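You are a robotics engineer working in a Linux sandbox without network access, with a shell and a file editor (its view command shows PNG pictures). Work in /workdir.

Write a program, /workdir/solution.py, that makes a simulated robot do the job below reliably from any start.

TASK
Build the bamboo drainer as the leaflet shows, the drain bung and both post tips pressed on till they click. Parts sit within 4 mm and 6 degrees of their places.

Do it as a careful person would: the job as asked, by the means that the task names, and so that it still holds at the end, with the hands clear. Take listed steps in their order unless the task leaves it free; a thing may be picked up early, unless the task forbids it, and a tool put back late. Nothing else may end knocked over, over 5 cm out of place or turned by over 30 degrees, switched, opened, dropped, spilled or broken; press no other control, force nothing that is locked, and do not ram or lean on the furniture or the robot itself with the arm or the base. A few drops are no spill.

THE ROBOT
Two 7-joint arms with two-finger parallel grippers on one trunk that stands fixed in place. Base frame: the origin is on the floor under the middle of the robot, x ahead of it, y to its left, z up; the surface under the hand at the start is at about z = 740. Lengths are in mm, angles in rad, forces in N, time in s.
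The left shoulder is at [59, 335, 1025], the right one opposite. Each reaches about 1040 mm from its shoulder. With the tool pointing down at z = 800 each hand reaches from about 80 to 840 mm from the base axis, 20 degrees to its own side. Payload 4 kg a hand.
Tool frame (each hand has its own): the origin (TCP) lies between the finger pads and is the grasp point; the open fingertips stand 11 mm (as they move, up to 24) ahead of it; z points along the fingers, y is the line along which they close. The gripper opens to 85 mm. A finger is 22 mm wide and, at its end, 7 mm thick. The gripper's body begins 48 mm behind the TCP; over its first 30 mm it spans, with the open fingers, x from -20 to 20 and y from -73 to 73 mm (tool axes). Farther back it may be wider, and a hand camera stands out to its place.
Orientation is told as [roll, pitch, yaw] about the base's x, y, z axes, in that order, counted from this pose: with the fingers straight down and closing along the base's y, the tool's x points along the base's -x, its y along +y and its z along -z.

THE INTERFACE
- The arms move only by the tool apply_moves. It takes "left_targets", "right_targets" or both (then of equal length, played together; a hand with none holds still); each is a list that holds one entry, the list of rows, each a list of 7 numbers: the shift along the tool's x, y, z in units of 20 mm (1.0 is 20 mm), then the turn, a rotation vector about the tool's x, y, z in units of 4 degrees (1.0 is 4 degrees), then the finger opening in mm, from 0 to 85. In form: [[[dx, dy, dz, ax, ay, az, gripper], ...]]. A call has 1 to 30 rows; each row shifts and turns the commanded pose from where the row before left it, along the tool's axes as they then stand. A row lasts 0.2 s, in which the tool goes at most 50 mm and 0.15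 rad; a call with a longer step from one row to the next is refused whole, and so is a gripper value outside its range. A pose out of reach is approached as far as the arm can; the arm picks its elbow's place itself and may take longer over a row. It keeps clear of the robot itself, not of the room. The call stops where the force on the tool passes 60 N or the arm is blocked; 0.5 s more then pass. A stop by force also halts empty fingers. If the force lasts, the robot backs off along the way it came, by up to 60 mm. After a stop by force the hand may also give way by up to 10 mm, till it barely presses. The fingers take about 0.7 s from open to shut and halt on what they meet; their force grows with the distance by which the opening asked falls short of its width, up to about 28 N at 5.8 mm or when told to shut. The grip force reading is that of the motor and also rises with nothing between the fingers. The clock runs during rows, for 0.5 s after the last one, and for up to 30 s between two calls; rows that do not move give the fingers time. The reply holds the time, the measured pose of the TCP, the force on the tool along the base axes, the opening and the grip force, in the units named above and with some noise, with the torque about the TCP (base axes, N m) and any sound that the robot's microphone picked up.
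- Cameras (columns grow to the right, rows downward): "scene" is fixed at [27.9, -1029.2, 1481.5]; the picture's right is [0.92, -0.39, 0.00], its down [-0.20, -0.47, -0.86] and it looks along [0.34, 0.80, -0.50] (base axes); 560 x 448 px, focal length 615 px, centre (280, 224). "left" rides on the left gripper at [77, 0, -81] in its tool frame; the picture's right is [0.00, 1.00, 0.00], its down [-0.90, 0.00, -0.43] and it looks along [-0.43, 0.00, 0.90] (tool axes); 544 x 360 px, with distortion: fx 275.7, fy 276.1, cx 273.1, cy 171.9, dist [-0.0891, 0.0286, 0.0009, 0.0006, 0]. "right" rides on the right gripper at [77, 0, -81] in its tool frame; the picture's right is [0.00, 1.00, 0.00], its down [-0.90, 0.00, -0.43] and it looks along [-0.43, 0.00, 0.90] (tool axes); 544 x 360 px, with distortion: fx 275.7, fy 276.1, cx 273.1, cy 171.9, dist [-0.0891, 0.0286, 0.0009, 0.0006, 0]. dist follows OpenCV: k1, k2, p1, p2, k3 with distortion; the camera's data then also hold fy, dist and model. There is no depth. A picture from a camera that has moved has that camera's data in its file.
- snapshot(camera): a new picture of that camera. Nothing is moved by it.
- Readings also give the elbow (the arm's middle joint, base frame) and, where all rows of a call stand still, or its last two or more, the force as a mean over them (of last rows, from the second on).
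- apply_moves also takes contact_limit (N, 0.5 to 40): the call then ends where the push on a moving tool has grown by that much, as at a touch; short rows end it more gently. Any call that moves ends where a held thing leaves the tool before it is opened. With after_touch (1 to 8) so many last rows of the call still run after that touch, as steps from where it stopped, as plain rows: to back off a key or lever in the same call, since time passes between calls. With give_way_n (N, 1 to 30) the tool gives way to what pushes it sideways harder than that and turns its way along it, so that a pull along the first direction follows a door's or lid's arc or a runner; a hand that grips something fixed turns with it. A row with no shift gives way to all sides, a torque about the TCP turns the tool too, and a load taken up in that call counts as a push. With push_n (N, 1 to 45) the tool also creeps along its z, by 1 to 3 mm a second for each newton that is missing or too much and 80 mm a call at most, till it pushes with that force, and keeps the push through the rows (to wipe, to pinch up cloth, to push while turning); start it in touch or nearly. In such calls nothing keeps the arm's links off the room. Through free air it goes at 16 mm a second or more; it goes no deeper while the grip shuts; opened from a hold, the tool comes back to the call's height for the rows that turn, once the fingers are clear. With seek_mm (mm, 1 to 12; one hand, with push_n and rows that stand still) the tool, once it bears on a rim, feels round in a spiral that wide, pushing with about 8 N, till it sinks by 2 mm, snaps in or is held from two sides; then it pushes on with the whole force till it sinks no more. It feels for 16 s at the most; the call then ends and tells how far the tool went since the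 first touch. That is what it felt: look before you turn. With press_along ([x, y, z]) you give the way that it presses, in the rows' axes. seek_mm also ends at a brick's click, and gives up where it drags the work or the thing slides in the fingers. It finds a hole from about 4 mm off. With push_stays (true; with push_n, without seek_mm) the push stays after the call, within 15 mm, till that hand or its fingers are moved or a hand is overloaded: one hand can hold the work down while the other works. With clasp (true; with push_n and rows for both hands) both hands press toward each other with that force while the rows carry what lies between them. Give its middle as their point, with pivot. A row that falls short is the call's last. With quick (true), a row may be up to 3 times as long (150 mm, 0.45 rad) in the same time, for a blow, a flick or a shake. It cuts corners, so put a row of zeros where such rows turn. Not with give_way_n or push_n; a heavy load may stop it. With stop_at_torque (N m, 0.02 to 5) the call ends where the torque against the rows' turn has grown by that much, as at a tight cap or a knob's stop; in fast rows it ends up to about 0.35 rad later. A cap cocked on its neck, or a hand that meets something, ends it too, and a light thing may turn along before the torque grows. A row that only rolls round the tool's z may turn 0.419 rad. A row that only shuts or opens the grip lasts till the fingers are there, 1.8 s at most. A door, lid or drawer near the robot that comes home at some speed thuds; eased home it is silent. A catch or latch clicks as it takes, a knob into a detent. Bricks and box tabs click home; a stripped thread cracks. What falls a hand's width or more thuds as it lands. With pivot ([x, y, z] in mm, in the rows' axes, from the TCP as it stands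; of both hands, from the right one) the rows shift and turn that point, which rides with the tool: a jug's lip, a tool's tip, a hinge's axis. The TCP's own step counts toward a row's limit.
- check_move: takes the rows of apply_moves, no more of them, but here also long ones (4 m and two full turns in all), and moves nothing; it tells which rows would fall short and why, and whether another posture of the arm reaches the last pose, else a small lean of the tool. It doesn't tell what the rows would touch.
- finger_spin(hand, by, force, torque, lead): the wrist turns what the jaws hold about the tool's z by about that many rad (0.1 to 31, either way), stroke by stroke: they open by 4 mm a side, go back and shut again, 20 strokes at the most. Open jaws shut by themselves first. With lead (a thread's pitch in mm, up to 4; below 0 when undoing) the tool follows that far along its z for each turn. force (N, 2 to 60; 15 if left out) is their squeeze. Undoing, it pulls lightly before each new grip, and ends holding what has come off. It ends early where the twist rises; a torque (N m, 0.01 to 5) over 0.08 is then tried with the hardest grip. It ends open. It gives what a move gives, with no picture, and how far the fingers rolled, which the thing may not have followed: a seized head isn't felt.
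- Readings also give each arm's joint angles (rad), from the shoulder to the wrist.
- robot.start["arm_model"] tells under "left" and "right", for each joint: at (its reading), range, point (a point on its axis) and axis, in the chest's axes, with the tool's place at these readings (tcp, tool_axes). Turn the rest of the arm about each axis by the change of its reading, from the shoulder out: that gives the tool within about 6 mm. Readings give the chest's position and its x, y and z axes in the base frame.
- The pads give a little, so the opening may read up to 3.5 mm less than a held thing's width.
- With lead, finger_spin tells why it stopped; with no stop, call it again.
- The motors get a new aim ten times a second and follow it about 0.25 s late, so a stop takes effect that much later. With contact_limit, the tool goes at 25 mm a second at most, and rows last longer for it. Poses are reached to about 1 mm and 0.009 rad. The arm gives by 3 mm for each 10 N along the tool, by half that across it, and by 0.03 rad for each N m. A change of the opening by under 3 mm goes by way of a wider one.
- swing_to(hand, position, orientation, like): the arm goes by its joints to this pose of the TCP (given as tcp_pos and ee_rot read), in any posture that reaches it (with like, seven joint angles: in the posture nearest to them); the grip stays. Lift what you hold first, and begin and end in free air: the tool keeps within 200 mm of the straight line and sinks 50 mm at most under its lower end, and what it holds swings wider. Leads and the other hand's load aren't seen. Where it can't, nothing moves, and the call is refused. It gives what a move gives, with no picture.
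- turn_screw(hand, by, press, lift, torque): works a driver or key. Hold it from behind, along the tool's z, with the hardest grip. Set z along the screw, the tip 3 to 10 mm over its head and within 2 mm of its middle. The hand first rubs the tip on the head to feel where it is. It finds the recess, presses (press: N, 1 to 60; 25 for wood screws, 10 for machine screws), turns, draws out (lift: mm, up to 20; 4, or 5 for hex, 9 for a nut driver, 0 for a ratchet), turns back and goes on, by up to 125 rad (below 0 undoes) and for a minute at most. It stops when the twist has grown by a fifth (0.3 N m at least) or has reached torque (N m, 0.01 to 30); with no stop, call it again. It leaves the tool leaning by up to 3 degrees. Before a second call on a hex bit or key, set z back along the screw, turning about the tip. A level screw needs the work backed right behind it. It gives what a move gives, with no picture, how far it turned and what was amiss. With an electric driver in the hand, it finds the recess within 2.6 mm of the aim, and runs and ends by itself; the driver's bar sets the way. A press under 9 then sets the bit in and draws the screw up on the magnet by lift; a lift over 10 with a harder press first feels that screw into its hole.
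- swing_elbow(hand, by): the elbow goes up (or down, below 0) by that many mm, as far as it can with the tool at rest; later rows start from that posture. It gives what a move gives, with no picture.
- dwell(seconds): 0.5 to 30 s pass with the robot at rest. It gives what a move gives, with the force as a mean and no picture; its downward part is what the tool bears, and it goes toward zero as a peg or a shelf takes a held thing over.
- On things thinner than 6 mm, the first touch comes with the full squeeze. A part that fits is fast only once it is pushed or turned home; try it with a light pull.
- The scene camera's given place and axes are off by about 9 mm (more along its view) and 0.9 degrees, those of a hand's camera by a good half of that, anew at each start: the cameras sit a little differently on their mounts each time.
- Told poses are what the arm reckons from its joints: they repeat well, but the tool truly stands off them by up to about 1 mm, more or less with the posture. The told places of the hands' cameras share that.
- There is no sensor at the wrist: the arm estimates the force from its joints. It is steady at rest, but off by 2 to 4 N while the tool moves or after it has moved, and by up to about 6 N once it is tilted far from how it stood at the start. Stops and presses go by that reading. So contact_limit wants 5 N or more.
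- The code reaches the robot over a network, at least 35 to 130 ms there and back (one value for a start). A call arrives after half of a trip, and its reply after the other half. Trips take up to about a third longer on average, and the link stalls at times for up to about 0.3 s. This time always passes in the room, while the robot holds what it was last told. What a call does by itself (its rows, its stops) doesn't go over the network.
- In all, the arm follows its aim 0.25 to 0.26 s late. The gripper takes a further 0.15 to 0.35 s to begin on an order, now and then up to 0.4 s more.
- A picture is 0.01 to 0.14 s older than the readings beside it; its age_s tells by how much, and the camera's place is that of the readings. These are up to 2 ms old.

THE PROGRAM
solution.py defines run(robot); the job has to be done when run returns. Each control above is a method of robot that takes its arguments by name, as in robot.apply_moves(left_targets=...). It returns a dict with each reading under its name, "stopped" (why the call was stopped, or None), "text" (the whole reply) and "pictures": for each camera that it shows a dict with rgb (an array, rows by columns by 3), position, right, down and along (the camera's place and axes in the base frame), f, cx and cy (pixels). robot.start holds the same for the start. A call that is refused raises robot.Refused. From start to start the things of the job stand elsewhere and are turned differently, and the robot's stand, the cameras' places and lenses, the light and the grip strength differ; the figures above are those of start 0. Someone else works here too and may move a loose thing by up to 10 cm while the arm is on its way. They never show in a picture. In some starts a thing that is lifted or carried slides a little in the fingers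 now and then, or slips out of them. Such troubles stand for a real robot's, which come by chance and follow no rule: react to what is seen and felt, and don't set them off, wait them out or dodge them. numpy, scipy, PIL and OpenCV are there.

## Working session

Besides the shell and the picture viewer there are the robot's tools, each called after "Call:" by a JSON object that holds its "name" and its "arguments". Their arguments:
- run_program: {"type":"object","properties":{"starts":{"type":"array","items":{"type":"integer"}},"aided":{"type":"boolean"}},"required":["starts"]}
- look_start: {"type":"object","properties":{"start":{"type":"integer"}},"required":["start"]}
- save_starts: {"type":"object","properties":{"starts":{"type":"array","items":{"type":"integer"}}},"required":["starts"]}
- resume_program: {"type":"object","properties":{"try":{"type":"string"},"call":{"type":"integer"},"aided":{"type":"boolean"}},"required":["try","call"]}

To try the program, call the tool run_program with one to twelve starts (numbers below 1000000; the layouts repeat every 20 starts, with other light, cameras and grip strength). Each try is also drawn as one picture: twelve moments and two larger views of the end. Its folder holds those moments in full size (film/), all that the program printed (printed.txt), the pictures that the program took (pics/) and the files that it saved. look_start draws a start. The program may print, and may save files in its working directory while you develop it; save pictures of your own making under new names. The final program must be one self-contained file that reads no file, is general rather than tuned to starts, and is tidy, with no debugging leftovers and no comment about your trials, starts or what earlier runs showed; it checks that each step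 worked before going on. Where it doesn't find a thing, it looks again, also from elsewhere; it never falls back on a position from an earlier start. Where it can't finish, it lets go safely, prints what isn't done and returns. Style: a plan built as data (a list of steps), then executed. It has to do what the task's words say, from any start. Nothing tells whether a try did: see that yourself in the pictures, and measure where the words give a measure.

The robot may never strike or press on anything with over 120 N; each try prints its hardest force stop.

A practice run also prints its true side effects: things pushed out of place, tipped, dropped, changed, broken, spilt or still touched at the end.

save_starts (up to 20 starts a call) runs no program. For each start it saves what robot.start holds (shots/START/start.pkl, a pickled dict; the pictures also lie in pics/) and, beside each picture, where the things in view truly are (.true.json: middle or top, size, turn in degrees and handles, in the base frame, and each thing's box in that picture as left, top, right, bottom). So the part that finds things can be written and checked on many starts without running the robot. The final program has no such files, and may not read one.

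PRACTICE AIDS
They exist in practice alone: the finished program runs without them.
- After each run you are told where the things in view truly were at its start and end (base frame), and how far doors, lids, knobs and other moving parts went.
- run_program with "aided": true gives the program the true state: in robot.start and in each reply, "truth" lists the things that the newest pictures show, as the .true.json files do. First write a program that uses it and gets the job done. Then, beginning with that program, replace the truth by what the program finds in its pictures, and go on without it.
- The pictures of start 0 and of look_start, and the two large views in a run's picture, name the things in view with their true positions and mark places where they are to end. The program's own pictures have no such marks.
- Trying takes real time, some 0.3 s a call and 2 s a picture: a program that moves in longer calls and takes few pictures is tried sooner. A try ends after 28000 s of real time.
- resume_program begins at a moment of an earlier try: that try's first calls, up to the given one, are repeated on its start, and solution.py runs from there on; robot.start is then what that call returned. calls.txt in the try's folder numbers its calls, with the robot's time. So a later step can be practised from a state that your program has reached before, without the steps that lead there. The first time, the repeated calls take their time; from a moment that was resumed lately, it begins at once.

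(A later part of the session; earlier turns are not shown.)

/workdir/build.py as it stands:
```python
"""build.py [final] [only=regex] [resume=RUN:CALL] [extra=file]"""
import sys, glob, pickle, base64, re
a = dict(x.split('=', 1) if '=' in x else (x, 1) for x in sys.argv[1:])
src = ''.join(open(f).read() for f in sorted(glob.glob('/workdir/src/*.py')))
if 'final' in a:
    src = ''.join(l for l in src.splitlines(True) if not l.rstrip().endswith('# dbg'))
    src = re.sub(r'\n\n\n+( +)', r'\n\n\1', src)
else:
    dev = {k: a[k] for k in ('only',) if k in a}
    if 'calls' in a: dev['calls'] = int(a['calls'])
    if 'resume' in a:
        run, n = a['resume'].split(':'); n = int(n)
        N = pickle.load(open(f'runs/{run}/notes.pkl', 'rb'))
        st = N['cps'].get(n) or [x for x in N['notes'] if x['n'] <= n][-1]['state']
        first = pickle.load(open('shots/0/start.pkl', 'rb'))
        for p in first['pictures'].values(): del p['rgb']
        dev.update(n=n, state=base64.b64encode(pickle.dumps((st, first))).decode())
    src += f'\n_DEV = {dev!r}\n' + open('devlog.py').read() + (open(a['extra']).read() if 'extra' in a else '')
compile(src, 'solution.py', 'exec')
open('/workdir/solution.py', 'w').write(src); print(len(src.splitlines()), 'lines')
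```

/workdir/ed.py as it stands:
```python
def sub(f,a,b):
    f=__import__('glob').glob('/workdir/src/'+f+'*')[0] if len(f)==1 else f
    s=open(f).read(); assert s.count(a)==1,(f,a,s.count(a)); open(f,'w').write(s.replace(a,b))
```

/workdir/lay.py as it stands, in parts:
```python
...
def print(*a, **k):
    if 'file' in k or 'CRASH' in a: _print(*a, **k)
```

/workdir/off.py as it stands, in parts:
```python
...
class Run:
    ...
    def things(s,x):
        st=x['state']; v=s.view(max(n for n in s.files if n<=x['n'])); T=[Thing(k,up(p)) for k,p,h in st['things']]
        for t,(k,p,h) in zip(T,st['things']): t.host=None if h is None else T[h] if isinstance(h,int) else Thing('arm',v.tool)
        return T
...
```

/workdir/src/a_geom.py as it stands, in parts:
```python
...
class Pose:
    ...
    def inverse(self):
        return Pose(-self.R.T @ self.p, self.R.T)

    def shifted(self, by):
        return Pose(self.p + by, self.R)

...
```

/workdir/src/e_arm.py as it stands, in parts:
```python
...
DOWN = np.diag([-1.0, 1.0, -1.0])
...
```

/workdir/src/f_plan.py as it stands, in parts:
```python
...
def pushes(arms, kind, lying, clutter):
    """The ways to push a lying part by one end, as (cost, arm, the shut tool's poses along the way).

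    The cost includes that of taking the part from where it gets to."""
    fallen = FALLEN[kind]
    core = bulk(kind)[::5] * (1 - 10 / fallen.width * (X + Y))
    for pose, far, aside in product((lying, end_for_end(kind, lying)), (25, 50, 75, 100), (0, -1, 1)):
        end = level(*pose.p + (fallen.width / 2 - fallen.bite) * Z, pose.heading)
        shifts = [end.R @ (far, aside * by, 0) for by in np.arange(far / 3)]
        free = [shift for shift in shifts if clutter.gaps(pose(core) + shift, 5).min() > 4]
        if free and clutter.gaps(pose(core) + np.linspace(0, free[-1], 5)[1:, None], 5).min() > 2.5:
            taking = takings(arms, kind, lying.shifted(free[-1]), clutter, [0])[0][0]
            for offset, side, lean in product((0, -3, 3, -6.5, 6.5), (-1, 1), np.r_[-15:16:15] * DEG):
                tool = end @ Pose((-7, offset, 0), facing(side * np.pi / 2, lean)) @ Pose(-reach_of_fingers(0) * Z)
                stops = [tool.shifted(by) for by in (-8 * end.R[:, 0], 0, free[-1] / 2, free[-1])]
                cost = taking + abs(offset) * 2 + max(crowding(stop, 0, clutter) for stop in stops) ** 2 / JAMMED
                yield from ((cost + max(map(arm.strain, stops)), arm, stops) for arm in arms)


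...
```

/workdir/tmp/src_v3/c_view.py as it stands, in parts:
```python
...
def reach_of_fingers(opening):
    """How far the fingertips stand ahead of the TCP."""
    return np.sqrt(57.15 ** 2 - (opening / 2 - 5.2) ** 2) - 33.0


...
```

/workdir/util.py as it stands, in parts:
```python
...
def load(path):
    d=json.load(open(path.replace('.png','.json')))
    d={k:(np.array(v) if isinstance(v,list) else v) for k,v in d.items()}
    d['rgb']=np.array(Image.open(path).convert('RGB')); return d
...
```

```bash
cd /workdir && cat src/a_geom.py src/b_kit.py src/e_arm.py
```

```text
"""Builds the bamboo drainer as its leaflet shows.

The hand cameras find the parts by fitting their shapes to the edges in the pictures. Each part is
then picked, measured in the fingers, set into its place by touch, and checked.
Lengths are in mm, angles in rad, forces in N.
"""
import re
from contextlib import suppress
from copy import copy
from dataclasses import dataclass
from functools import lru_cache
from itertools import product

import cv2
import numpy as np
from scipy.optimize import least_squares
from scipy.spatial import ConvexHull, cKDTree
from scipy.spatial.transform import Rotation

DEG = np.pi / 180
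X, Y, Z = np.eye(3)
TABLE = 740.0


# ---------------------------------------------------------------- geometry

def turn(vector):
    return Rotation.from_rotvec(vector).as_matrix()


def unit(v):
    return v / np.maximum(np.linalg.norm(v, axis=-1, keepdims=True), 1e-9)


def wrap(angle, period=2 * np.pi):
    return (angle + period / 2) % period - period / 2


def flat(v):
    """The length of a vector as seen from above."""
    return float(np.hypot(v[0], v[1]))


class Pose:
    def __init__(self, p=(0, 0, 0), R=np.eye(3)):
        self.p, self.R = np.array(p, float), R

    def __matmul__(self, other):
        return Pose(self(other.p), self.R @ other.R)

    def __call__(self, points):
        return np.asarray(points, float) @ self.R.T + self.p

    def inverse(self):
        return Pose(-self.R.T @ self.p, self.R.T)

    def shifted(self, by):
        return Pose(self.p + by, self.R)

    def raised(self, z):
        """This pose at that height, unless it is higher."""
        return self.shifted(max(z - self.p[2], 0) * Z)

    @property
    def yaw(self):
        return np.arctan2(self.R[1, 0], self.R[0, 0])

    @property
    def heading(self):
        """The way that the z axis leans."""
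        return np.arctan2(self.R[1, 2], self.R[0, 2])

    @property
    def tilt(self):
        return np.arccos(np.clip(self.R[2, 2], -1, 1))


def level(x, y, z, yaw=0.0):
    return Pose((x, y, z), turn(yaw * Z))


def circle(r, z, x=0.0, y=0.0, n=40):
    a = np.linspace(0, 2 * np.pi, n, endpoint=False)
    return np.stack([x + r * np.cos(a), y + r * np.sin(a), np.full(n, float(z))], 1)


def lathe(*profile, x=0.0, y=0.0):
    return np.concatenate([circle(r, z, x, y) for r, z in profile])


def box(xs, ys, zs):
    return np.array(list(product(xs, ys, zs)), float)


def faces_of(piece):
    """The outward normals of a convex piece's faces, and their offsets."""
    faces = np.unique(ConvexHull(piece).equations.round(5), axis=0)
    return faces[:, :3], faces[:, 3]


def filled(pieces, spacing):
    """Points that fill these convex pieces."""
    clouds = []
    for piece in pieces:
        lines = [np.linspace(a, b, int(np.ceil((b - a) / spacing)) + 1) for a, b in zip(piece.min(0), piece.max(0))]
        grid = np.stack(np.meshgrid(*lines), -1).reshape(-1, 3)
        normals, offsets = faces_of(piece)
        heights = grid @ normals.T + offsets
        outside = np.maximum(heights.max(1), 0)
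        clouds.append((grid - outside[:, None] * normals[heights.argmax(1)])[outside < spacing / 2])
    return np.concatenate(clouds)


class Clutter:
    """Things that may be in the way of the hand or of a sight line."""

    def __init__(self, clouds):
        self.tree = cKDTree(np.concatenate([np.zeros((1, 3))] + clouds), balanced_tree=False)

    def gaps(self, points, limit):
        return np.minimum(self.tree.query(points, distance_upper_bound=limit)[0], limit)

    def near(self, points, limit):
        """Those points of the things that are the nearest to one of these, within a limit."""
        gaps, which = self.tree.query(points, 3, distance_upper_bound=limit)
        return self.tree.data[np.unique(which[gaps < limit])]

    def leaves_room(self, points):
        """Whether a thing that fills these points can be there, and is not one of these things."""
        return (self.gaps(points, 3.0) < 3.0).mean() < 0.35

    def hides(self, eye, points):
        trail = points[:, None] + unit(eye - points)[:, None] * np.arange(6, 170, 4.0)[:, None]
        return (self.gaps(trail, 3.2) < 3.2).any(1)


# ---------------------------------------------------------------- the kit

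WIDE_OPEN = 85.0
SLACK = 11.0        # how much wider than a part the fingers open for it
FLOOR = 5.0
DRAIN = (-35.0, 0.0)
RING = (108.0, 56.0)
SOCKETS = [(108.0, -12.0), (108.0, -68.0)]
RAIL_SEATS = [(-35.0, 55.0), (-35.0, -55.0)]
STUD_HOLES = [-60.0, 60.0]
PEG_HOLES = [80.0, 40.0, 0.0, -40.0, -80.0]
RACK_SLOTS = ([("peg", (x, y, 5)) for x in (63, 21, -21, -63, -105) for y in (-22, 22)]
              + [("post", (105, y, 5)) for y in (-22, 22)])


@dataclass(frozen=True)
class Part:
    """How a kind of part is held and fitted. Heights count from its foot."""
    width: float            # between the pads
    low: float              # the height of the fingertips
    top: float
    depth: float            # how far it goes into, or over, what takes it
    sure: float             # the share of its outline that has to lie on edges
    clicks: bool = False
    period: float = 0.0     # the turn after which it looks the same; 0 if it is round


PARTS = {
    "bung": Part(14, 13, 26, depth=7, sure=0.68, clicks=True),
    "rail": Part(24, 5, 22, depth=16, sure=0.55, period=np.pi),
    "peg": Part(12, 60, 90, depth=22, sure=0.42),
    "cup": Part(58.6, 59, 88, depth=12, sure=0.5),
    "divider": Part(15, 90, 108, depth=84, sure=0.55, period=np.pi / 2),
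    "post": Part(12, 95, 125, depth=22, sure=0.55),
    "tip": Part(22, 4, 20, depth=12, sure=0.65, clicks=True),
}


@dataclass(frozen=True)
class Fallen:
    """How a kind of part lies after a fall, and how it is then held. Angles are in degrees."""
    width: float
    holds: tuple            # the places along it for the pads, the best first
    bite: float             # how far the fingertips go past its axis
    tilts: tuple            # in which it rests on a level surface
    slopes: tuple = (0,)    # with one end on something else
    settles: float = 0.0    # the tilt from which it falls onto its foot
    reversible: bool = False
    pushable: bool = False
    rolls: tuple = (0,)     # how far the hand may lean to either side of it
    slack: float = SLACK


RODS = ("peg", "post")
ROUND = {"pushable": True, "rolls": (0, -10, 10, -20, 20)}
ROD = {**ROUND, "reversible": True, "slack": 4.0}
FALLEN = {
    "bung": Fallen(26, (8.5,), 5, (0, 55, 110, 180), settles=20),
    "rail": Fallen(23, (0, 30, -30, 60, -60), -2.5, (0, 90), (0, 6, 12), settles=34, reversible=True),
    "peg": Fallen(12, (76, 83, 60, 45), 5, (0, 90), (0, 14, 28, 45), **ROD),
    "cup": Fallen(58.6, (70, 44), 12, (0, 90, 180), (0, -12, 12, -25, 25, -40, 40), **ROUND),
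    "divider": Fallen(15, (100,), 5, (0, 90), (0, -12, 12, -26, 26)),
    "post": Fallen(12, (110, 118, 94, 78, 62), 5, (0, 90), (0, 11, 23, 38), **ROD),
    "tip": Fallen(22, (10,), 5, (0, 90, 180), settles=15, **ROUND),
}


def vane(axis):
    across = np.cross(Z, axis)
    return np.array([s * r * axis + t * across + z * Z
                     for r, z in ((24.5, 0), (24.5, 80), (7, 88)) for s in (-1, 1) for t in (-1.4, 1.4)])


def on_leaflet(ys, heights, depths=(0,)):
    """A patch of the leaning leaflet, whose origin lies under its picture of the drainer from above."""
    return Pose((-23, 129, 0), turn(30 * DEG * Y))(box(depths, ys, heights))


# A shape is a list of (tone, convex pieces), with its foot at z = 0. The first entry is the thing's
# body; the others are marks on it. The tone tells the inside of the outline from the outside.
# A level mark faces up, unless it lies at the foot.
SHAPES = {
    "base": [
        ("teal", [np.concatenate([lathe((12, 6), (12, 12), x=x, y=y) for x in (-138, 138) for y in (-88, 88)])]),
        ("dark", [circle(6.25, 26.7, *at) for at in SOCKETS] + [circle(8.4, 11.4, *DRAIN), circle(29.7, 16.6, *RING)]),
        ("light", [circle(10.9, 27, *at) for at in SOCKETS] + [circle(12.8, 11.8, *DRAIN), circle(33, 17, *RING)]),
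        ("any", [lathe((3.6, FLOOR), (3.6, 20.5), x=x + along, y=y) for x, y in RAIL_SEATS for along in STUD_HOLES])],
    "rail": [
        ("wood", [box((-97, 97), (-12, 12), (0, 22))]),
        ("dark", [circle(r, z, x) for r, xs in ((5.95, PEG_HOLES), (4.15, STUD_HOLES)) for x in xs for z in (0, 22)])],
    "peg": [("wood", [lathe((4.8, 0), (6, 1.3), (6, 88.7), (4.8, 90))])],
    "post": [("any", [lathe((4.8, 0), (6, 1.3), (6, 123.7), (4.8, 125))])],
    "tip": [("orange", [lathe((10.2, 0), (10.9, 0.9), (10.9, 18), (8.8, 20))]), ("dark", [circle(6.3, 0)])],
    "bung": [("dark", [lathe((8, 0), (8, 7)), lathe((13, 7.2), (13, 8.8), (11.5, 10)),
                       lathe((6.9, 10), (6.9, 24.2), (5.1, 26))])],
    "cup": [("any", [lathe((28.8, 0), (29, 88))]), ("dark", [circle(25.7, 88)]), ("any", [circle(29, 88)])],
    "divider": [("teal", [vane(X), vane(Y), lathe((7.6, 84), (7.6, 106.3), (6, 108))])],
    "rack": [("dark", [box((-127, 127), (-42, 42), (0, 24.5))])],
    "leaflet": [("any", [on_leaflet((-210, 210), (0, 297), (0, 2))]), ("dark", [on_leaflet((-180, -78), (12, 81))])],
}

# In the shade between the fingers, colours hardly show.
HELD = {kind: [("any", shape[0][1])] + shape[1:] for kind, shape in SHAPES.items()}

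# A fallen divider may lie on the base, which has its colour.
ANYWHERE = {**SHAPES, "divider": HELD["divider"]}

# A peg in a rail has wood around it. Of a divider in its cup, only the top shows.
SEATED = {**SHAPES, "peg": HELD["peg"], "divider": [("any", SHAPES["divider"][0][1][2:] + [
    level(0, 0, 0, yaw)([(r, t, z) for r, z in ((24.5, 80), (7, 88)) for t in (-1.4, 1.4)])
    for yaw in np.r_[0:360:90] * DEG])]}


@lru_cache(None)
def bulk(kind):
    """Points that fill a thing of this kind."""
    pieces = SHAPES[kind][0][1]
    if kind == "base":
        pieces = ([box((-150, 150), (s * 96, s * 100), (FLOOR, 14)) for s in (-1, 1)]
                  + [box((s * 146, s * 150), (-100, 100), (FLOOR, 14)) for s in (-1, 1)]
                  + [lathe((11, FLOOR), (11, 27), x=x, y=y) for x, y in SOCKETS] + SHAPES[kind][3][1])
        return np.concatenate([filled(pieces, 4.0), circle(31.5, 16, *RING), circle(31.5, 11, *RING)])
    if kind == "leaflet":
        beside = [on_leaflet((210, 600), (0, 297), (0, 2)), on_leaflet((-600, -420), (0, 297), (0, 2))]
        wall = box((152, 156), (-500, 700), (0, 500))
        return np.concatenate([filled(pieces, 4.0), filled(beside + [wall], 10.0)])
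    return filled(pieces, 4.0)


# ---------------------------------------------------------------- the arms

DOWN = np.diag([-1.0, 1.0, -1.0])
TOUCH = 7.0
UPPER_ARM, FOREARM, HAND = 420.0, 314.0, 310.0
ELBOW_UP = [-0.6, 0.2, 0.0, 1.5, 0.0, 1.4, 2.55]


class Trouble(Exception):
    """Something did not go as it should."""


def facing(yaw, lean=0.0):
    """The axes of a tool that points down, leaning about the line along which it closes."""
    return turn(yaw * Z) @ turn(lean * Y) @ DOWN


class Arm:
    def __init__(self, robot, name):
        self.robot, self.name, self.reply = robot, name, robot.start
        self.side = 1 if name == "left" else -1
        self.shoulder = np.add(robot.start["chest position"], robot.start["arm_model"][name]["point"][1])
        self.offset = np.zeros(3)
        self.asked, self.clicks, self.shunned = WIDE_OPEN, 0, []
        picture = robot.start["pictures"][name]
        axes = np.array([picture[axis] for axis in ("right", "down", "along")]).T
        self.mount = self.pose.inverse() @ Pose(picture["position"], Rotation.from_matrix(axes).as_matrix())
        self.cast = colour_cast(picture["rgb"])

    def reading(self, name):
        return np.array(self.reply[f"{self.name}_{name}"], float)

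    @property
    def pose(self):
        axes = Rotation.from_euler("xyz", self.reading("ee_rot")).as_matrix() @ DOWN
        return Pose(self.reading("tcp_pos") + self.offset, axes)

    @property
    def opening(self):
        return float(self.reading("opening"))

    @property
    def tangled(self):
        joints = self.reading("joint angles")
        return np.abs(joints[[0, 2, 4]]).max() > 2.0 or joints[1] < -0.5

    def wrist(self, pose):
        return pose(-HAND * Z) - self.shoulder

    def bearing(self, pose):
        return np.arctan2(*self.wrist(pose)[1::-1])

    def middle_yaw(self, pose):
        """The tool's yaw at which the last joint is in the middle of its range."""
        return self.bearing(pose) + self.side * 160 * DEG

    def angles(self, pose, last_joint=0.0):
        """Roll, pitch and yaw, with as many full turns in the yaw as fit the last joint."""
        roll, pitch, yaw = Rotation.from_matrix(pose.R @ DOWN).as_euler("xyz")
        near = self.middle_yaw(pose) - self.side * last_joint
        return np.array([roll, pitch, near + wrap(yaw - near)])

    def strain(self, pose):
        """How awkward a pose is with the elbow up: under 1 is easy, over 10 is at the arm's limits."""
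        wrist, slant = self.wrist(pose), 180 - pose.tilt / DEG
        span = np.linalg.norm(wrist)
        dip = np.arccos(np.clip((span ** 2 + FOREARM ** 2 - UPPER_ARM ** 2) / (2 * span * FOREARM), -1, 1))
        forearm = turn(self.bearing(pose) * Z) @ turn((dip - np.arcsin(wrist[2] / span)) * Y)
        ahead, _, up = forearm.T @ pose.R[:, 2]
        twist = self.side * (self.angles(pose)[2] - self.middle_yaw(pose)) / DEG
        beyond = [max(285 - span, span - 690) / 12,
                  (abs(twist) + 0.8 * max(slant - 21, 0) - 150) / 7,
                  max(np.arccos(ahead) / DEG - 98, 15 - np.arctan2(-up, ahead) / DEG) / 5,
                  (slant - 35) / 14,
                  (max(-self.side * pose.p[1], -self.side * (wrist + self.shoulder)[1]) - 170) / 30,
                  (150 - wrist[0]) / 15]
        failed = any(flat(pose.p - bad.p) < 25 and np.abs(pose.R - bad.R).max() < 0.3 for bad in self.shunned)
        return (np.maximum(beyond, 0) ** 2).sum() + abs(twist + 100) / 150 + 8 * failed

    def nearest(self, pose):
        """A pose, shifted in the level plane by as much as it takes to be within reach."""
        wrist = self.wrist(pose)
        least, most = np.sqrt(np.maximum(np.square([255, 726]) - wrist[2] ** 2, 0))
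        return pose.shifted(unit(wrist * (1, 1, 0)) * (np.clip(flat(wrist), least, most) - flat(wrist)))

    def way(self, goal, pace):
        """The poses from here to a goal, this far apart at most. A leaning tool stands up before it turns."""
        start, last_joint = self.pose, self.reading("joint angles")[6]
        begin, end = np.r_[start.p, self.angles(start, last_joint)], np.r_[goal.p, self.angles(goal)]
        corners, way = [begin, end], []
        if min(start.tilt, goal.tilt) < 155 * DEG and abs(end[5] - begin[5]) > 20 * DEG:
            corners[1:1] = np.multiply(corners, (1, 1, 1, 0, 0, 1))
        for a, b in zip(corners, corners[1:]):
            count = 1 + int(max(np.linalg.norm((b - a)[:3]) / pace, np.abs(b - a)[3:].sum() / 0.14))
            way += [Pose(at[:3], Rotation.from_euler("xyz", at[3:]).as_matrix() @ DOWN)
                    for at in np.linspace(a, b, count, endpoint=False)]
        return [start, *(map(self.nearest, way[1:]) if pace > 10 else way[1:]), goal]

    def play(self, rows, **options):
        """Sends rows of shifts and turns; gives the reason of a stop, if there was one."""
        rows = [[*map(float, row), self.asked] for row in rows]
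        for first in range(0, len(rows), 30):
            try:
                self.reply = self.robot.apply_moves(**{f"{self.name}_targets": [rows[first:first + 30]]}, **options)
            except self.robot.Refused as why:
                raise Trouble(f"a move was refused ({why})") from why
            self.clicks += bool(re.search(r"heard:.*(snap|click)", self.reply["text"]))
            if extra(self.reply): dbg("   reply:", extra(self.reply))  # dbg
            if "left the tool" in (self.reply["stopped"] or ""):
                raise Trouble("the part slipped out of the fingers")
            if self.reply["stopped"]:
                return self.reply["stopped"]
        return None

    def follow(self, way, **options):
        way = [Pose(at, here.R) for here, there in zip(way, way[1:])
               for at in np.linspace(here.p, there.p, 2 + int(np.linalg.norm(there.p - here.p) / 48))[:-1]] + way[-1:]
        steps = [here.inverse() @ there for here, there in zip(way, way[1:])]
        rows = [np.r_[step.p / 20, Rotation.from_matrix(step.R).as_rotvec() / (4 * DEG)] for step in steps]
        return self.play(rows, **options)

    def feel(self, goal, pace):
        """Moves toward a pose till the tool touches something; tells whether it did."""
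        return bool(self.follow(self.way(goal, pace), contact_limit=TOUCH))

    def go_along(self, way, **options):
        """Moves through what should be free air."""
        stop = self.follow(way, **options)
        if stop or np.linalg.norm(self.pose.p - way[-1].p) > 15:
            self.shunned.append(way[-1])
            raise Trouble(f"the {self.name} hand did not arrive ({(stop or 'out of reach').split(';')[0]})")

    def go(self, goal, pace=40.0, **options):
        self.go_along(self.way(goal, pace), **options)

    def swing(self, goal):
        """Goes by the joints to a pose at the side, with the elbow up and the joints far from their ends."""
        try:
            self.reply = self.robot.swing_to(hand=self.name, position=(goal.p - self.offset).tolist(),
                                             orientation=wrap(self.angles(goal)).tolist(), like=ELBOW_UP)
        except self.robot.Refused as why:
            raise Trouble(f"a swing was refused ({why})") from why
        dbg("SWING", self.name, self.reading("joint angles"), extra(self.reply))  # dbg

    def grip(self, opening):
        self.asked = float(min(opening, WIDE_OPEN))
        self.play([np.zeros(6)] * 2)

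    def press(self, force, **options):
        """Pushes down for a moment and eases off again; tells whether the tool was felt to sink in."""
        along = [float(value) for value in self.pose.R.T @ -Z]
        stop = self.play([np.zeros(6)] * 8, push_n=force, press_along=along, **options)
        dbg("   pressed", self.pose.p, self.reading("contact_force"))  # dbg
        self.ease()
        return "sank" in (stop or "")

    def ease(self):
        """Takes back the arm's spring, till the tool hardly presses down."""
        for _ in range(4):
            push = self.reading("contact_force")[2]
            if push < 5:
                break
            self.follow(self.way(self.pose.shifted(0.5 * push * Z), 5))

    def rise(self, by, ceiling=np.inf):
        self.go(self.pose.raised(min(self.pose.p[2] + by, ceiling)), 10)

    def look(self):
        picture = self.robot.snapshot(camera=self.name)["pictures"][self.name]
        return View(picture, self.pose, self.opening, self.mount, self.cast)
```

```bash
cd /workdir && cat devlog.py quiet.py lie.py rep.py rep2.py t_turn.py; python build.py resume=027_start2:133 only='peg 1 of the cup' calls=150 extra=quiet.py
```

```text
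# ---- practice only: record every call and reply
import pickle as _pk, traceback as _tb, sys as _sys, base64 as _b64, re as _re, time as _time
class _Rec:
    def __init__(s, r):
        s._r = r; s.start = r.start; s.Refused = r.Refused; s.log = [('start', {}, s._slim(r.start))]
    def _slim(s, d):
        d = dict(d); d['pictures'] = {k: {a: b for a, b in v.items() if a != 'rgb'} for k, v in (d.get('pictures') or {}).items()}
        return d
    def __getattr__(s, n):
        def f(**k):
            if len(s.log) > _DEV.get('calls', 900): raise RuntimeError('call budget')
            d = getattr(s._r, n)(**k); s.log.append((n, k, s._slim(d))); _S['n'] = len(s.log)-1+_S['n0']
            if 't' in d: _S['t'] = d['t']
            if 'truth' in d: _S['truth'] = d['truth']
            return d
        return f
_S = {'n': 0, 'n0': 0, 't': 0, 'f': None, 'notes': [], 'cps': {}}
def dbg(*a):
    with np.printoptions(precision=2, suppress=True, linewidth=200):
        print(f"[{_S['n']} {_S['t']:.0f}s]", *[round(float(x), 2) if isinstance(x, (float, np.floating)) else x for x in a], file=_S['f'] or _sys.stdout, flush=True)
def extra(reply):
    return ' | '.join(l[:200] for l in reply['text'].split('\n') if l and not _re.match(r'(left[_ ]|right[_ ]|t:|chest|stopped in row.*changed by as much)', l))[:400]
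def _pp(p): return (p.p.tolist(), p.R.tolist())
def _up(t): return Pose(t[0], np.array(t[1]))
def note(what, kind, view, pose, before, quality, frame=None):
    frame = frame or Pose(before.p)
    d = frame.inverse() @ pose @ before.inverse() @ frame
    dbg('  ', what, kind, 'q', quality, 'd', d.p, Rotation.from_matrix(d.R).as_rotvec()/DEG, 'at', pose.p.round(1))
    _S['notes'].append(dict(n=_S['n'], what=what, kind=kind, pose=_pp(pose), before=_pp(before), q=quality, state=_state(_S['job'])))
def _state(job):
    def ref(h): return None if h is None else h.name if isinstance(h, Arm) else job.things.index(h)
    return dict(arms=[(a.name, _pp(a.mount), a.offset.tolist(), a.cast.tolist(), a.asked) for a in job.arms],
                things=[(t.kind, _pp(t.local), ref(t.host)) for t in job.things], built={k: ref(t) for k, t in job.built.items()},
                lost=[bool(t.lost) for t in job.things], ground=job.ground.astype(np.int16).tobytes())
def _restore(job, st):
    job.arms.sort(key=lambda a: a.name != st['arms'][0][0])
    for a, (n, m, o, c, asked) in zip(job.arms, st['arms']): a.mount, a.offset, a.cast, a.asked = _up(m), np.array(o), np.array(c), asked
    job.things[:] = [Thing(k, _up(p)) for k, p, h in st['things']]
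    for t, (k, p, h) in zip(job.things, st['things']):
        t.host = None if h is None else job.things[h] if isinstance(h, int) else next(a for a in job.arms if a.name == h)
    for t, l in zip(job.things, st.get('lost', [])): t.lost = l
    job.ground = np.frombuffer(st['ground'], np.int16).reshape(-1, 3).astype(float)
    job.built.clear(); job.built.update({k: job.things[i] for k, i in st['built'].items()})
def checkpoint(job):
    _S['cps'][_S['n']] = _state(job); dbg('checkpoint', _S['n'], 'cpu', _time.process_time())
def dev_skip(job, s):
    skip = s.name in job.built or not _re.search(_DEV.get('only', ''), s.name) or s.host != 'base' and s.host not in job.built
    if not skip: checkpoint(job)
    return skip
_run = run
_init = Job.__init__
def _init2(self, robot):
    _init(self, robot); _S['job'] = self
Job.__init__ = _init2
def run(robot):
    rec = _Rec(robot); _S['f'] = open('log.txt', 'w')
    if 'state' in _DEV:
        st, first = _pk.loads(_b64.b64decode(_DEV['state'])); _S['n0'] = _S['n'] = _DEV['n']
        for p in first['pictures'].values(): p['rgb'] = np.zeros((9, 9, 3))
        rec.start = {**first, **robot.start, 'pictures': first['pictures']}
        rec.start.update({k: v for k, v in rec.dwell(seconds=0.5).items() if k != 'pictures'})
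        Job.survey = lambda job: _restore(job, st)
    try:
        _run(rec)
    except Exception:
        _tb.print_exc(file=_S['f']); print('CRASH', _tb.format_exc()[-120:])
    finally:
        _pk.dump(rec.log, open('calls.pkl', 'wb')); _pk.dump({k: _S[k] for k in ('notes', 'cps', 'n0')}, open('notes.pkl', 'wb')); _S['f'].close()

_print = print
def print(*a, **k):
    if 'file' in k or 'CRASH' in a: _print(*a, **k)
"""lie.py GLOB: base-frame poses of fallen parts, with pushes, turnings and troubles"""
from off import *
import glob,sys
for d in sorted(glob.glob('runs/'+sys.argv[1])):
    r=Run(d[5:]); ev=[]
    for x in r.notes:
        if x['what']=='fallen':
            B=up(x['state']['things'][0][1]); e=(B.inverse()@up(x['pose']))([0*Z,2*middle(x['kind'])]).round().astype(int)
            ev.append((x['n'],0,'%d(%d,%d,%d>%d,%d,%d)'%(x['n'],*e.ravel()) if up(x['pose']).tilt>.1 else 'up'))
    for l in open(d+'/log.txt'):
        m=re.match(r'\[(\d+) \d+s\] +(STEP|DROP|push|pushed|turning|TROUBLE|FAILED) (.*)',l)
        if m:
            t=re.sub(r' +',' ',re.sub(r'\.\d*','',m[3]))
            ev.append((int(m[1]),1,'\n  '+t[:16]+':' if m[2]=='STEP' else 'T'+t.split()[2] if m[2]=='turning' else '!'+t[4:38] if m[2]=='TROUBLE' else m[2]+' '+t.split(']')[0]+']'))
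    print(d[5:],*[e[2] for e in sorted(ev,key=lambda e:e[:2])])
"""rep.py RUNGLOB: one line per run"""
import sys,glob,pickle,re,collections,numpy as np
for d in sorted(glob.glob('runs/'+sys.argv[1]),key=lambda d:(d[:8],int(d.split('start')[1]))):
    L=open(d+'/log.txt').read().splitlines(); N=pickle.load(open(d+'/notes.pkl','rb'))['notes']; C=pickle.load(open(d+'/calls.pkl','rb'))
    ev=[]
    for l in L:
        n=l[1:].split()[0]; t=l.split(']',1)[-1].strip()
        if m:=re.match(r'SEARCH (\w+)|TROUBLE (.{,45})|(slid \w+ q \S+)|(fallen \w+ q \S+)|turning \w+ (\w+ \S+)|(DROP.*)',t): ev.append(n+' '+m.group(0))
        elif 'heard' in t and 'snap' not in t: ev.append(n+' '+t.split('heard:')[1].strip()[:20])
        elif 'Error' in l: ev.append(l)
    q=collections.defaultdict(list)
    for x in N: q[x['what'][0]+':'+x['kind']].append(x['q'])
    low=' '.join(f'{k}{min(v):.2f}' for k,v in q.items() if min(v)<.55)
    z=[x['pose'][0][2]-x['before'][0][2] for x in N if x['what']=='sits'] or [0]
    print(d[5:],'steps',sum('STEP' in l for l in L),'snaps',sum('snap' in l for l in L),'seeks',sum('seek_mm' in k for _,k,_ in C),'z%.1f..%.1f'%(min(z),max(z)),low,'|','; '.join(ev)[:int((sys.argv+[600])[2])])
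"""rep2.py RUNGLOB [width] [kind]: one line per step with a drop or trouble"""
import sys,glob,re
W=int((sys.argv+[300])[2]); K=(sys.argv+['',''])[3]
for d in sorted(glob.glob('runs/'+sys.argv[1]),key=lambda d:(d[:8],int(d.split('start')[1]))):
    print(d[5:]); ev=[]; prev=''
    def flush():
        s=' '.join(ev)
        if len(ev)>1 and re.search(K,s): print('  ',s if len(s)<W else s[:W-40]+' ... '+s[-35:])
    for l in open(d+'/log.txt'):
        n=l[1:].split(' ')[0]; t=re.sub(' +',' ',l.split(']',1)[-1].strip()); nums=lambda s:[round(float(x)) for x in re.findall(r'-?\d+\.?\d*',s)]
        if t.startswith('STEP'): ev.append('>'+n) if len(ev)>1 else 0; flush(); ev=[re.sub(' of the (.).*',r'\1',t[5:])+':']
        elif t.startswith('DROP'): ev.append(n+' D'+','.join(map(str,nums(t))))
        elif t.startswith('SEARCH'): ev.append(n+'S'+t.split()[1][:2])
        elif t.startswith('found') and prev.startswith('fallen'): m=re.search(r'\), (\d+), ([\d.]+)',t); ev.append(f'({m[1]}d {m[2]})')
        elif t.startswith('turning') and not prev.startswith('shut'): ev.append('T'+t.split()[2][0]+str(nums(t)[0]))
        elif t.startswith('put down'): ev.append('put%d/%d'%(nums(t)[2],nums(t)[3]))
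        elif t.startswith('TROUBLE') and 'dropped' not in t: ev.append(n+'!'+t[12:60].replace('hand did not arrive ',''))
        elif t.startswith(('FAILED','SWING')): ev.append(t.split()[0])
        elif 'Error' in l: ev.append(l.strip())
        if not t.startswith(('travel','reply')): prev=t
    flush()
"""t_turn.py RUN CALL...: takings and pushes for the part found at that call"""
from off import *
import off,sys
class Rb: start=pickle.load(open('shots/0/start.pkl','rb'))
job=Job(Rb); r=Run(sys.argv[1])
for n in map(int,sys.argv[2:]):
    x=[x for x in r.notes if x['n']<=n and x['what']=='fallen'][-1]; T=r.things(x); kind=x['kind']
    cl=Clutter([t.cloud for t,l in zip(T,x['state']['lost']) if not l]); B=T[0].pose
    vs=[r.view(m) for m in [m for m in sorted(r.files) if m<=x['n']][-3:]]
    lying,q,_=fit_fallen(kind,vs,up(x['pose']),cl)
    c=takings(job.arms,kind,lying,cl)[0][0]
    p=min([(np.inf,0,Pose(),Z),*pushes(job.arms,kind,lying,cl)],key=lambda w:w[0])
    print(n,'q %.2f'%q,(B.inverse()@lying)([0*Z,2*middle(kind)]).round(1).tolist(),round(c),'push %.0f'%p[0],(B.R.T@p[3]).round())
1919 lines
```

Call:
{"name": "resume_program", "arguments": {"try": "027_start2", "call": 126}}

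```text
start 2: the program ran to its end; ended at 703 s after 150 calls; force stops 0; side effects: none; picture: runs/028_start2/film.png
truly, at the start (base frame, mm): drainer base middle [525.0, -40.0, 753.0], turned -88.0 degrees; bamboo rail middle [286.0, -148.0, 751.0], turned -92.0 degrees; bamboo rail middle [340.0, -79.0, 751.0], turned -95.0 degrees; bamboo peg middle [404.0, 205.0, 790.0], turned -87.0 degrees; bamboo peg middle [446.0, 207.0, 790.0], turned -87.0 degrees; bamboo peg middle [488.0, 210.0, 790.0], turned -87.0 degrees; bamboo peg middle [530.0, 212.0, 790.0], turned -87.0 degrees; bamboo peg middle [572.0, 215.0, 790.0], turned -87.0 degrees; bamboo peg middle [407.0, 161.0, 790.0], turned -87.0 degrees; bamboo peg middle [449.0, 163.0, 790.0], turned -87.0 degrees; bamboo peg middle [491.0, 166.0, 790.0], turned -87.0 degrees; bamboo peg middle [532.0, 168.0, 790.0], turned -87.0 degrees; bamboo peg middle [574.0, 171.0, 790.0], turned -87.0 degrees; glass post middle [614.0, 217.0, 807.0], turned -87.0 degrees; glass post middle [616.0, 173.0, 807.0], turned -87.0 degrees; cutlery cup middle [576.0, -315.0, 784.0], turned 35.0 degrees
truly, at the end (base frame, mm): drainer base middle [538.0, -57.0, 753.0], turned -90.0 degrees; bamboo rail middle [483.0, -23.0, 756.0], turned -90.0 degrees; bamboo rail middle [593.0, -21.0, 756.0], turned -90.0 degrees; bamboo peg middle [404.0, 205.0, 790.0], turned -87.0 degrees; bamboo peg middle [446.0, 207.0, 790.0], turned -87.0 degrees; bamboo peg middle [488.0, 210.0, 790.0], turned -87.0 degrees; bamboo peg middle [530.0, 212.0, 790.0], turned -87.0 degrees; bamboo peg middle [572.0, 215.0, 790.0], turned -87.0 degrees; bamboo peg middle [407.0, 161.0, 790.0], turned -87.0 degrees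; bamboo peg middle [449.0, 163.0, 790.0], turned -87.0 degrees; bamboo peg middle [491.0, 166.0, 790.0], turned -87.0 degrees; bamboo peg middle [532.0, 168.0, 790.0], turned -87.0 degrees; bamboo peg middle [502.0, -74.0, 751.0], turned 178.0 degrees; glass post middle [614.0, 217.0, 807.0], turned -87.0 degrees; glass post middle [616.0, 173.0, 807.0], turned -87.0 degrees; cutlery cup middle [576.0, -315.0, 784.0], turned 35.0 degrees
CRASH ('call budget')
                                            ^^^^^^^^^^^^^^^^^^^^^^^^^^^^^^^^^
RuntimeError: call budget
```

```bash
cd /workdir && python lie.py '028*'; W=170 ./lg 028_start2 126 280 'travel\|checkp' | head -70
```

```text
028_start2 
  peg 1 of the cup: 147(5,-37,11>-85,-31,11) push 104 9] pushed [ 22 -83 0] 170(-6,78,19>84,75,19) 176(79,-26,11>-10,-18,11) T15 !fingers did not get down to the pe 196(-6,78,19>84,76,19) 202(-10,-18,11>79,-26,11) T15 !fingers shut to 0 mm on the peg 228(-9,75,17>81,73,18) 234(79,-27,11>-11,-22,11) 249(30,73,6>-60,75,6) 255(-11,-22,11>79,-28,11) 268(-7,78,19>83,75,19) 274(-69,76,11>21,73,11)
134 STEP peg 1 of the cup-side rail
134 SEARCH peg [485.56 37.51 857.]
141 locate base q 0.59 d [-0.22 0.6 0.] [0. 0. -0.06] at [525.3 -39.5 740.]
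141 found peg (([492., 44., 751.]), 90, 0.67) (([573., 5., 746.]), 90, 0.44)
147 locate base q 0.71 d [0.18 0.72 0.] [0. 0. 0.19] at [525.4 -38.8 740.]
147 fallen peg q 0.71 d [0. 0. 0.] [0. 0. 0.] at [488.8 -44.9 751.]
147 found peg (([489., -45., 751.]), 90, 0.71)
147 push 104.4 9.45
153 locate peg q 1.0 d [-0.18 0.42 0.] [-0. -0. -0.53] at [488.6 -44.5 751.]
156 reply: heard: pop
156 pushed [22.07 -83.26 0.33] [-0.5 2.1 0.]
157 SEARCH peg [510.65 -127.72 751.33]
164 locate base q 0.18 d [10.41 -1.23 -0.] [0. 0. -0.34] at [535.9 -40. 740.]
164 found peg (([600., -118., 766.]), 90, 0.6) (([503., -119., 751.]), 90, 0.56) (([600., -17., 766.]), 89, 0.56)
170 locate base q 0.14 d [7.69 -0.92 -0.] [0. 0. 0.19] at [533.1 -39.7 740.]
170 fallen peg q 0.37 d [-0. -0. 0.] [0. 0. 0.] at [603.4 -29.9 759.1]
170 found peg (([603., -30., 759.]), 90, 0.37)
176 locate base q 0.09 d [0.16 -1.65 -0.] [0. 0. 0.43] at [525.6 -40.4 740.]
176 fallen peg q 0.55 d [0. 0. 0.] [0. 0. 0.] at [502.4 -118.9 751.]
176 found peg (([502., -119., 751.]), 90, 0.55)
176 turning peg right 15.6 [511. -29. 774.] [-11. -22. -89.] [332. -75. 830.] [-0. 67. -53.]
179 locate peg q 0.64 d [0.17 -0.97 0.] [0. 0. 0.13] at [502.6 -119.8 751.]
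181 TROUBLE the fingers did not get down to the peg
183 SEARCH peg [502.6 -119.85 751.]
190 locate base q 0.17 d [9.45 -0.96 0.] [0. 0. -0.09] at [534.9 -39.7 740.]
190 found peg (([599., -28., 765.]), 90, 0.65) (([507., -28., 751.]), 90, 0.57) (([599., 74., 766.]), 90, 0.56)
196 locate base q 0.14 d [6.8 -1.05 -0.] [0. 0. 0.68] at [532.2 -39.8 740.]
196 fallen peg q 0.37 d [0. -0. 0.] [0. 0. 0.] at [603.5 -29.6 759.]
196 found peg (([604., -30., 759.]), 90, 0.37)
202 locate base q 0.1 d [0.39 -1.79 -0.] [0. 0. 0.18] at [525.8 -40.6 740.]
202 fallen peg q 0.59 d [0. -0. 0.] [0. 0. 0.] at [506.6 -29. 751.]
202 found peg (([507., -29., 751.]), 90, 0.59)
202 turning peg left 15.98 [516. -36. 776.] [-22. -21. 275.] [336. -36. 823.] [0. 68. 47.]
208 locate peg q 0.8 d [2.62 -1.5 0.] [0. -0. 0.38] at [504.9 -120.4 751.]
211 shut 0.0 34.2 miss [-1.84 0.22 -3.93] force [1.9 2.1 8.2]
211 TROUBLE the fingers shut to 0 mm on the peg
215 SEARCH peg [504.91 -120.4 751.]
222 locate base q 0.25 d [11.47 -1.62 -0.] [0. 0. -0.99] at [536.9 -40.4 740.]
222 found peg (([599., -6., 764.]), 90, 0.65) (([503., -30., 751.]), 90, 0.53) (([487., 73., 744.]), 82, 0.37)
228 locate base q 0.13 d [8.06 -1.95 -0.] [0. 0. 0.55] at [533.5 -40.7 740.]
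228 fallen peg q 0.46 d [0. -0. 0.] [0. 0. 0.] at [600.4 -27. 757.3]
228 found peg (([600., -27., 757.]), 89, 0.46)
234 locate base q 0.14 d [8.08 -0.38 -0.] [0. 0. 0.58] at [533.5 -39.2 740.]
234 fallen peg q 0.51 d [-0. 0. 0.] [0. 0. 0.] at [501.4 -118.8 751.]
234 found peg (([501., -119., 751.]), 90, 0.51)
243 locate base q 0.21 d [10.96 -1.7 -0.] [0. 0. -0.88] at [536.4 -40.5 740.]
243 found peg (([598., -78., 765.]), 90, 0.59) (([503., -29., 751.]), 90, 0.54) (([491., -18., 758.]), 90, 0.42)
249 locate base q 0.2 d [9.74 -1.46 -0.] [0. 0. -0.71] at [535.2 -40.2 740.]
249 fallen peg q 0.43 d [0. 0. 0.] [0. 0. 0.] at [599.1 -66. 746.]
249 found peg (([599., -66., 746.]), 90, 0.43)
255 locate base q 0.1 d [0.18 -1.51 -0.] [0. 0. 0.26] at [525.6 -40.3 740.]
255 fallen peg q 0.51 d [0. 0. 0.] [0. 0. 0.] at [503. -29. 751.]
255 found peg (([503., -29., 751.]), 90, 0.51)
262 locate base q 0.24 d [11.46 -1.73 -0.] [0. 0. -1.1] at [536.9 -40.5 740.]
262 found peg (([598., -118., 765.]), 90, 0.63) (([598., 39., 765.]), 90, 0.58) (([501., -119., 751.]), 90, 0.54)
268 locate base q 0.1 d [-0.78 -1.51 -0.] [0. 0. 0.65] at [524.7 -40.3 740.]
268 fallen peg q 0.36 d [0. 0. 0.] [0. 0. 0.] at [602.9 -29.4 759.]
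268 found peg (([603., -29., 759.]), 90, 0.36)
274 locate base q 0.16 d [8.09 -0.87 0.] [0. 0. 0.15] at [533.5 -39.6 740.]
274 fallen peg q 0.42 d [-0. 0. 0.] [0. 0. 0.] at [599.2 32.8 751.]
274 found peg (([599., 33., 751.]), 90, 0.42)
```

View /workdir/runs/028_start2/film.png

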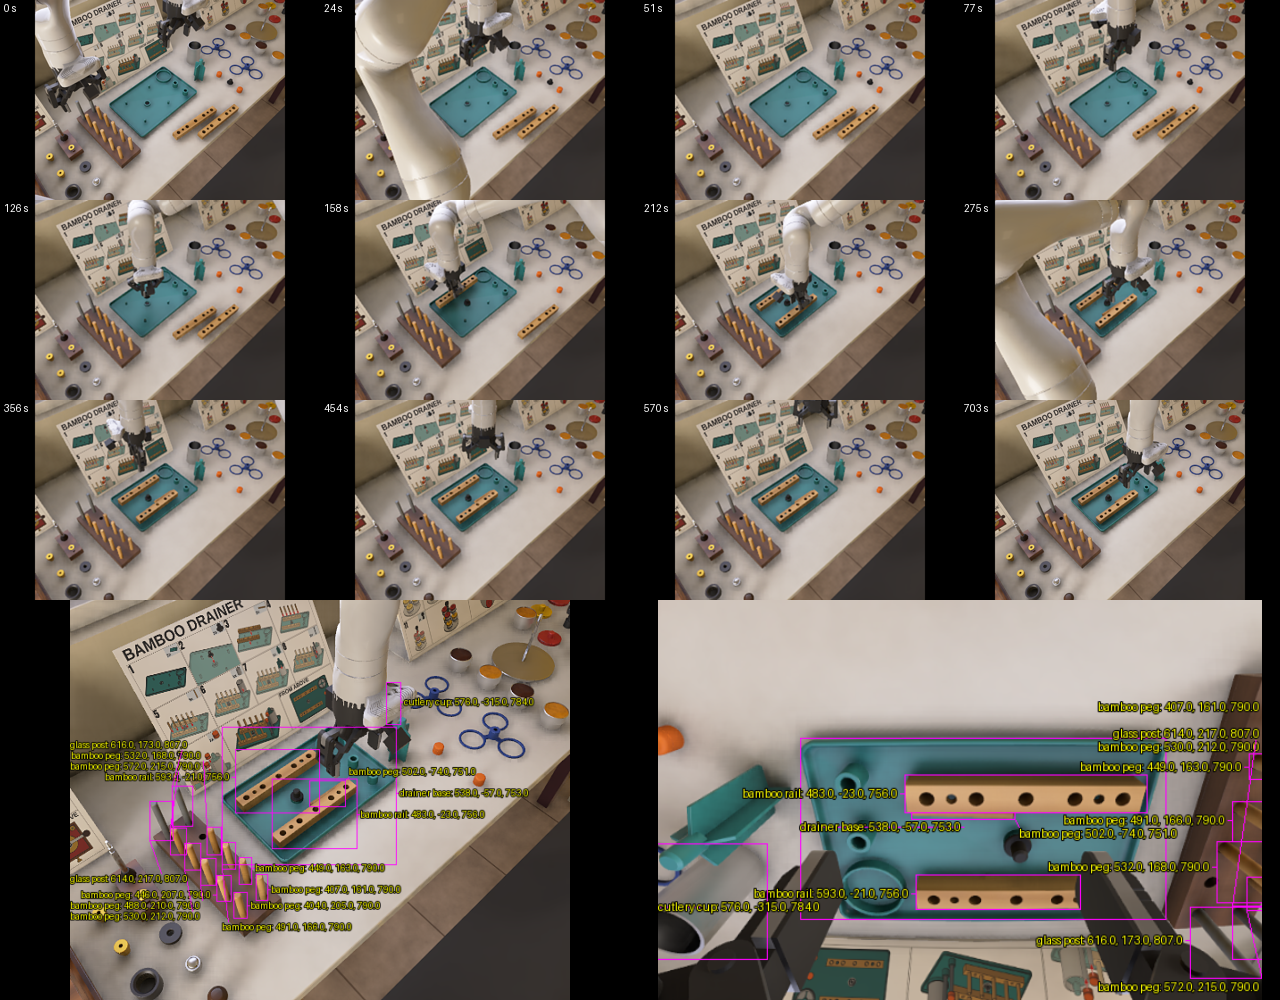

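```bash
cd /workdir && cat > t_push.py <<'E'
from off import *
r=Run('028_start2')
x=[x for x in r.notes if x['n']<=153][-1]; T=r.things(x); B=T[0].pose
for t in T:
    if t.kind in('bung','rail'): print(t.kind,(B.inverse()@t.pose).p.round(1))
C=pickle.load(open('runs/028_start2/calls.pkl','rb'))
for i in range(20,26):
    n,k,d=C[i]
    for h in('left','right'):
        if h+'_targets' in k:
            P=Pose(d[h+'_tcp_pos'],Rotation.from_euler('xyz',d[h+'_ee_rot']).as_matrix()@DOWN)
            print(i+133,h,len(k[h+'_targets'][0]),B.inverse()(P(reach_of_fingers(0)*Z)).round(1),(B.R.T@P.R).round(2).T.tolist(),d[h+'_opening'],d['stopped'],d[h+'_contact_force'])
E
python t_push.py; ls runs/028_start2/pics | head -30; sed -n 1,60p src/c_view.py
```

```text
rail [-35.  -55.4   5.9]
rail [-36.5  53.7   5.7]
bung [-35.2   0.1   5.3]
154 right 5 [-100.1  -28.6   20.9] [[-0.08, -1.0, 0.0], [-1.0, 0.08, 0.0], [0.0, 0.0, -1.0]] 0.0 None [-0.4, 0.4, 0.6]
155 right 2 [-101.6  -27.9   11.3] [[-0.08, -1.0, 0.0], [-1.0, 0.08, 0.0], [-0.0, 0.0, -1.0]] 0.0 None [-0.8, 0.7, 0.2]
156 right 3 [-16.5  -9.4  12.1] [[-0.08, -1.0, 0.0], [-1.0, 0.08, 0.0], [-0.0, 0.0, -1.0]] 0.0 None [-0.5, 2.1, 0.0]
157 right 7 [-22.6 -10.8  41.8] [[-0.08, -1.0, 0.0], [-1.0, 0.08, 0.0], [-0.0, 0.0, -1.0]] 0.0 None [-0.3, 1.1, -1.1]
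158 right 2 [-22.2 -10.9 103.8] [[-0.08, -1.0, -0.0], [-1.0, 0.08, 0.0], [-0.0, 0.0, -1.0]] 0.0 None [0.0, 1.1, -0.4]
157_left.json
157_left.png
160_left.json
160_left.png
162_left.json
162_left.png
165_left.json
165_left.png
167_left.json
167_left.png
169_left.json
169_left.png
177_right.json
177_right.png
184_right.json
184_right.png
186_right.json
186_right.png
189_right.json
189_right.png
191_right.json
191_right.png
194_right.json
194_right.png
196_right.json
196_right.png
198_right.json
198_right.png
200_right.json
200_right.png


# ---------------------------------------------------------------- the gripper's shape

def reach_of_fingers(opening):
    """How far the fingertips stand ahead of the TCP."""
    return np.sqrt(57.15 ** 2 - (opening / 2 - 5.2) ** 2) - 33.0


def finger_pieces(opening):
    """The two fingers as convex pieces in the tool frame."""
    w, tip = opening / 2, reach_of_fingers(opening)
    pieces = [[(x, y, z) for x, z in ((7.5, tip), (11, tip - 3), (11, tip - 38)) for y in (w, w + 7)],
              [(8, w + 7, tip - 6), (8, w + 13, tip - 10), (8, w + 15, tip - 38), (8, w + 7, tip - 38)],
              [(19.5, w + 2, tip - 40), (19.5, w + 15, tip - 39), (19.5, 19, -78), (19.5, 6, -74)],
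              [(14, w + 15, tip - 42), (14, w + 30, tip - 46), (14, 64 + w / 5, -68), (14, w + 15, -75)]]
    return [np.r_[np.multiply(piece, (1, side, 1)), np.multiply(piece, (-1, side, 1))]
            for piece in pieces for side in (-1, 1)]


# ---------------------------------------------------------------- pictures

TONES = ["teal", "wood", "orange", "dark", "light", "any"]


def sample(image, uv):
    """The image's values at these (column, row) places."""
    spots = uv.reshape(-1, uv.shape[-2], 2).astype(np.float32)
    values = cv2.remap(image, spots, None, cv2.INTER_LINEAR, borderMode=cv2.BORDER_REPLICATE)
    return values.reshape(uv.shape[:-1] + image.shape[2:])


def colour_cast(rgb):
    """The colour that the grey table has in this picture."""
    pixels = rgb[:rgb.shape[0] * 3 // 5].reshape(-1, 3).astype(float)
    top = pixels.max(1)
    grey = pixels[(np.ptp(pixels, axis=1) < 0.25 * top) & (top > 0.55 * np.percentile(top, 90)) & (top < 253)]
    return np.median(grey / grey.mean(1, keepdims=True), axis=0) if len(grey) > 500 else np.ones(3)


class View:
    """A hand camera's picture, with the pose of the tool that took it."""

    def __init__(self, picture, tool, opening, mount, cast):
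        self.tool, self.opening = tool, opening
        self.focal = np.array([picture["f"], picture.get("fy", picture["f"])])
        self.centre = np.array([picture["cx"], picture["cy"]])
        self.dist = np.array(picture.get("dist", np.zeros(5)), float)
        self.rgb = cv2.GaussianBlur((picture["rgb"] / cast).astype(np.float32), (0, 0), 0.6)
        self.size = np.array(self.rgb.shape[1::-1])
        r, g, b = np.moveaxis(self.rgb, 2, 0)
        top = self.rgb.max(2) + 8
        light = np.log((self.rgb.mean(2) + 8) / np.percentile(top, 90)) / 0.2
        tones = [np.clip((np.minimum(g, b) - r - np.maximum(b - 1.3 * g, 0)) / top / 0.22 - 0.2, 0, 1),
                 np.clip((np.minimum(r, g) - b) / top / 0.16 - 0.5, 0, 1),
                 np.clip((r - g) / top / 0.15 - 1.9, 0, 1) * np.clip((g - b) / top / 0.1 - 0.3, 0, 1),
                 -light]
        self.tones = np.stack(tones, 2).astype(np.float32)
        self.remount(mount)
```

```bash
cd /workdir && cat > tmp/e1.py <<'E'
from ed import sub
sub('f','''                stops = [tool.shifted(by) for by in (-8 * end.R[:, 0], 0, free[-1] / 2, free[-1])]
''','''                stops = [tool.shifted(by) for by in (-8 * end.R[:, 0], *np.linspace(0, free[-1], far // 8))]
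''')
E
cp tmp/e1.py e1.py && python e1.py; rm e1.py; python build.py resume=027_start2:133 only='peg 1 of the cup' calls=150 extra=quiet.py
```

```text
1919 lines
```

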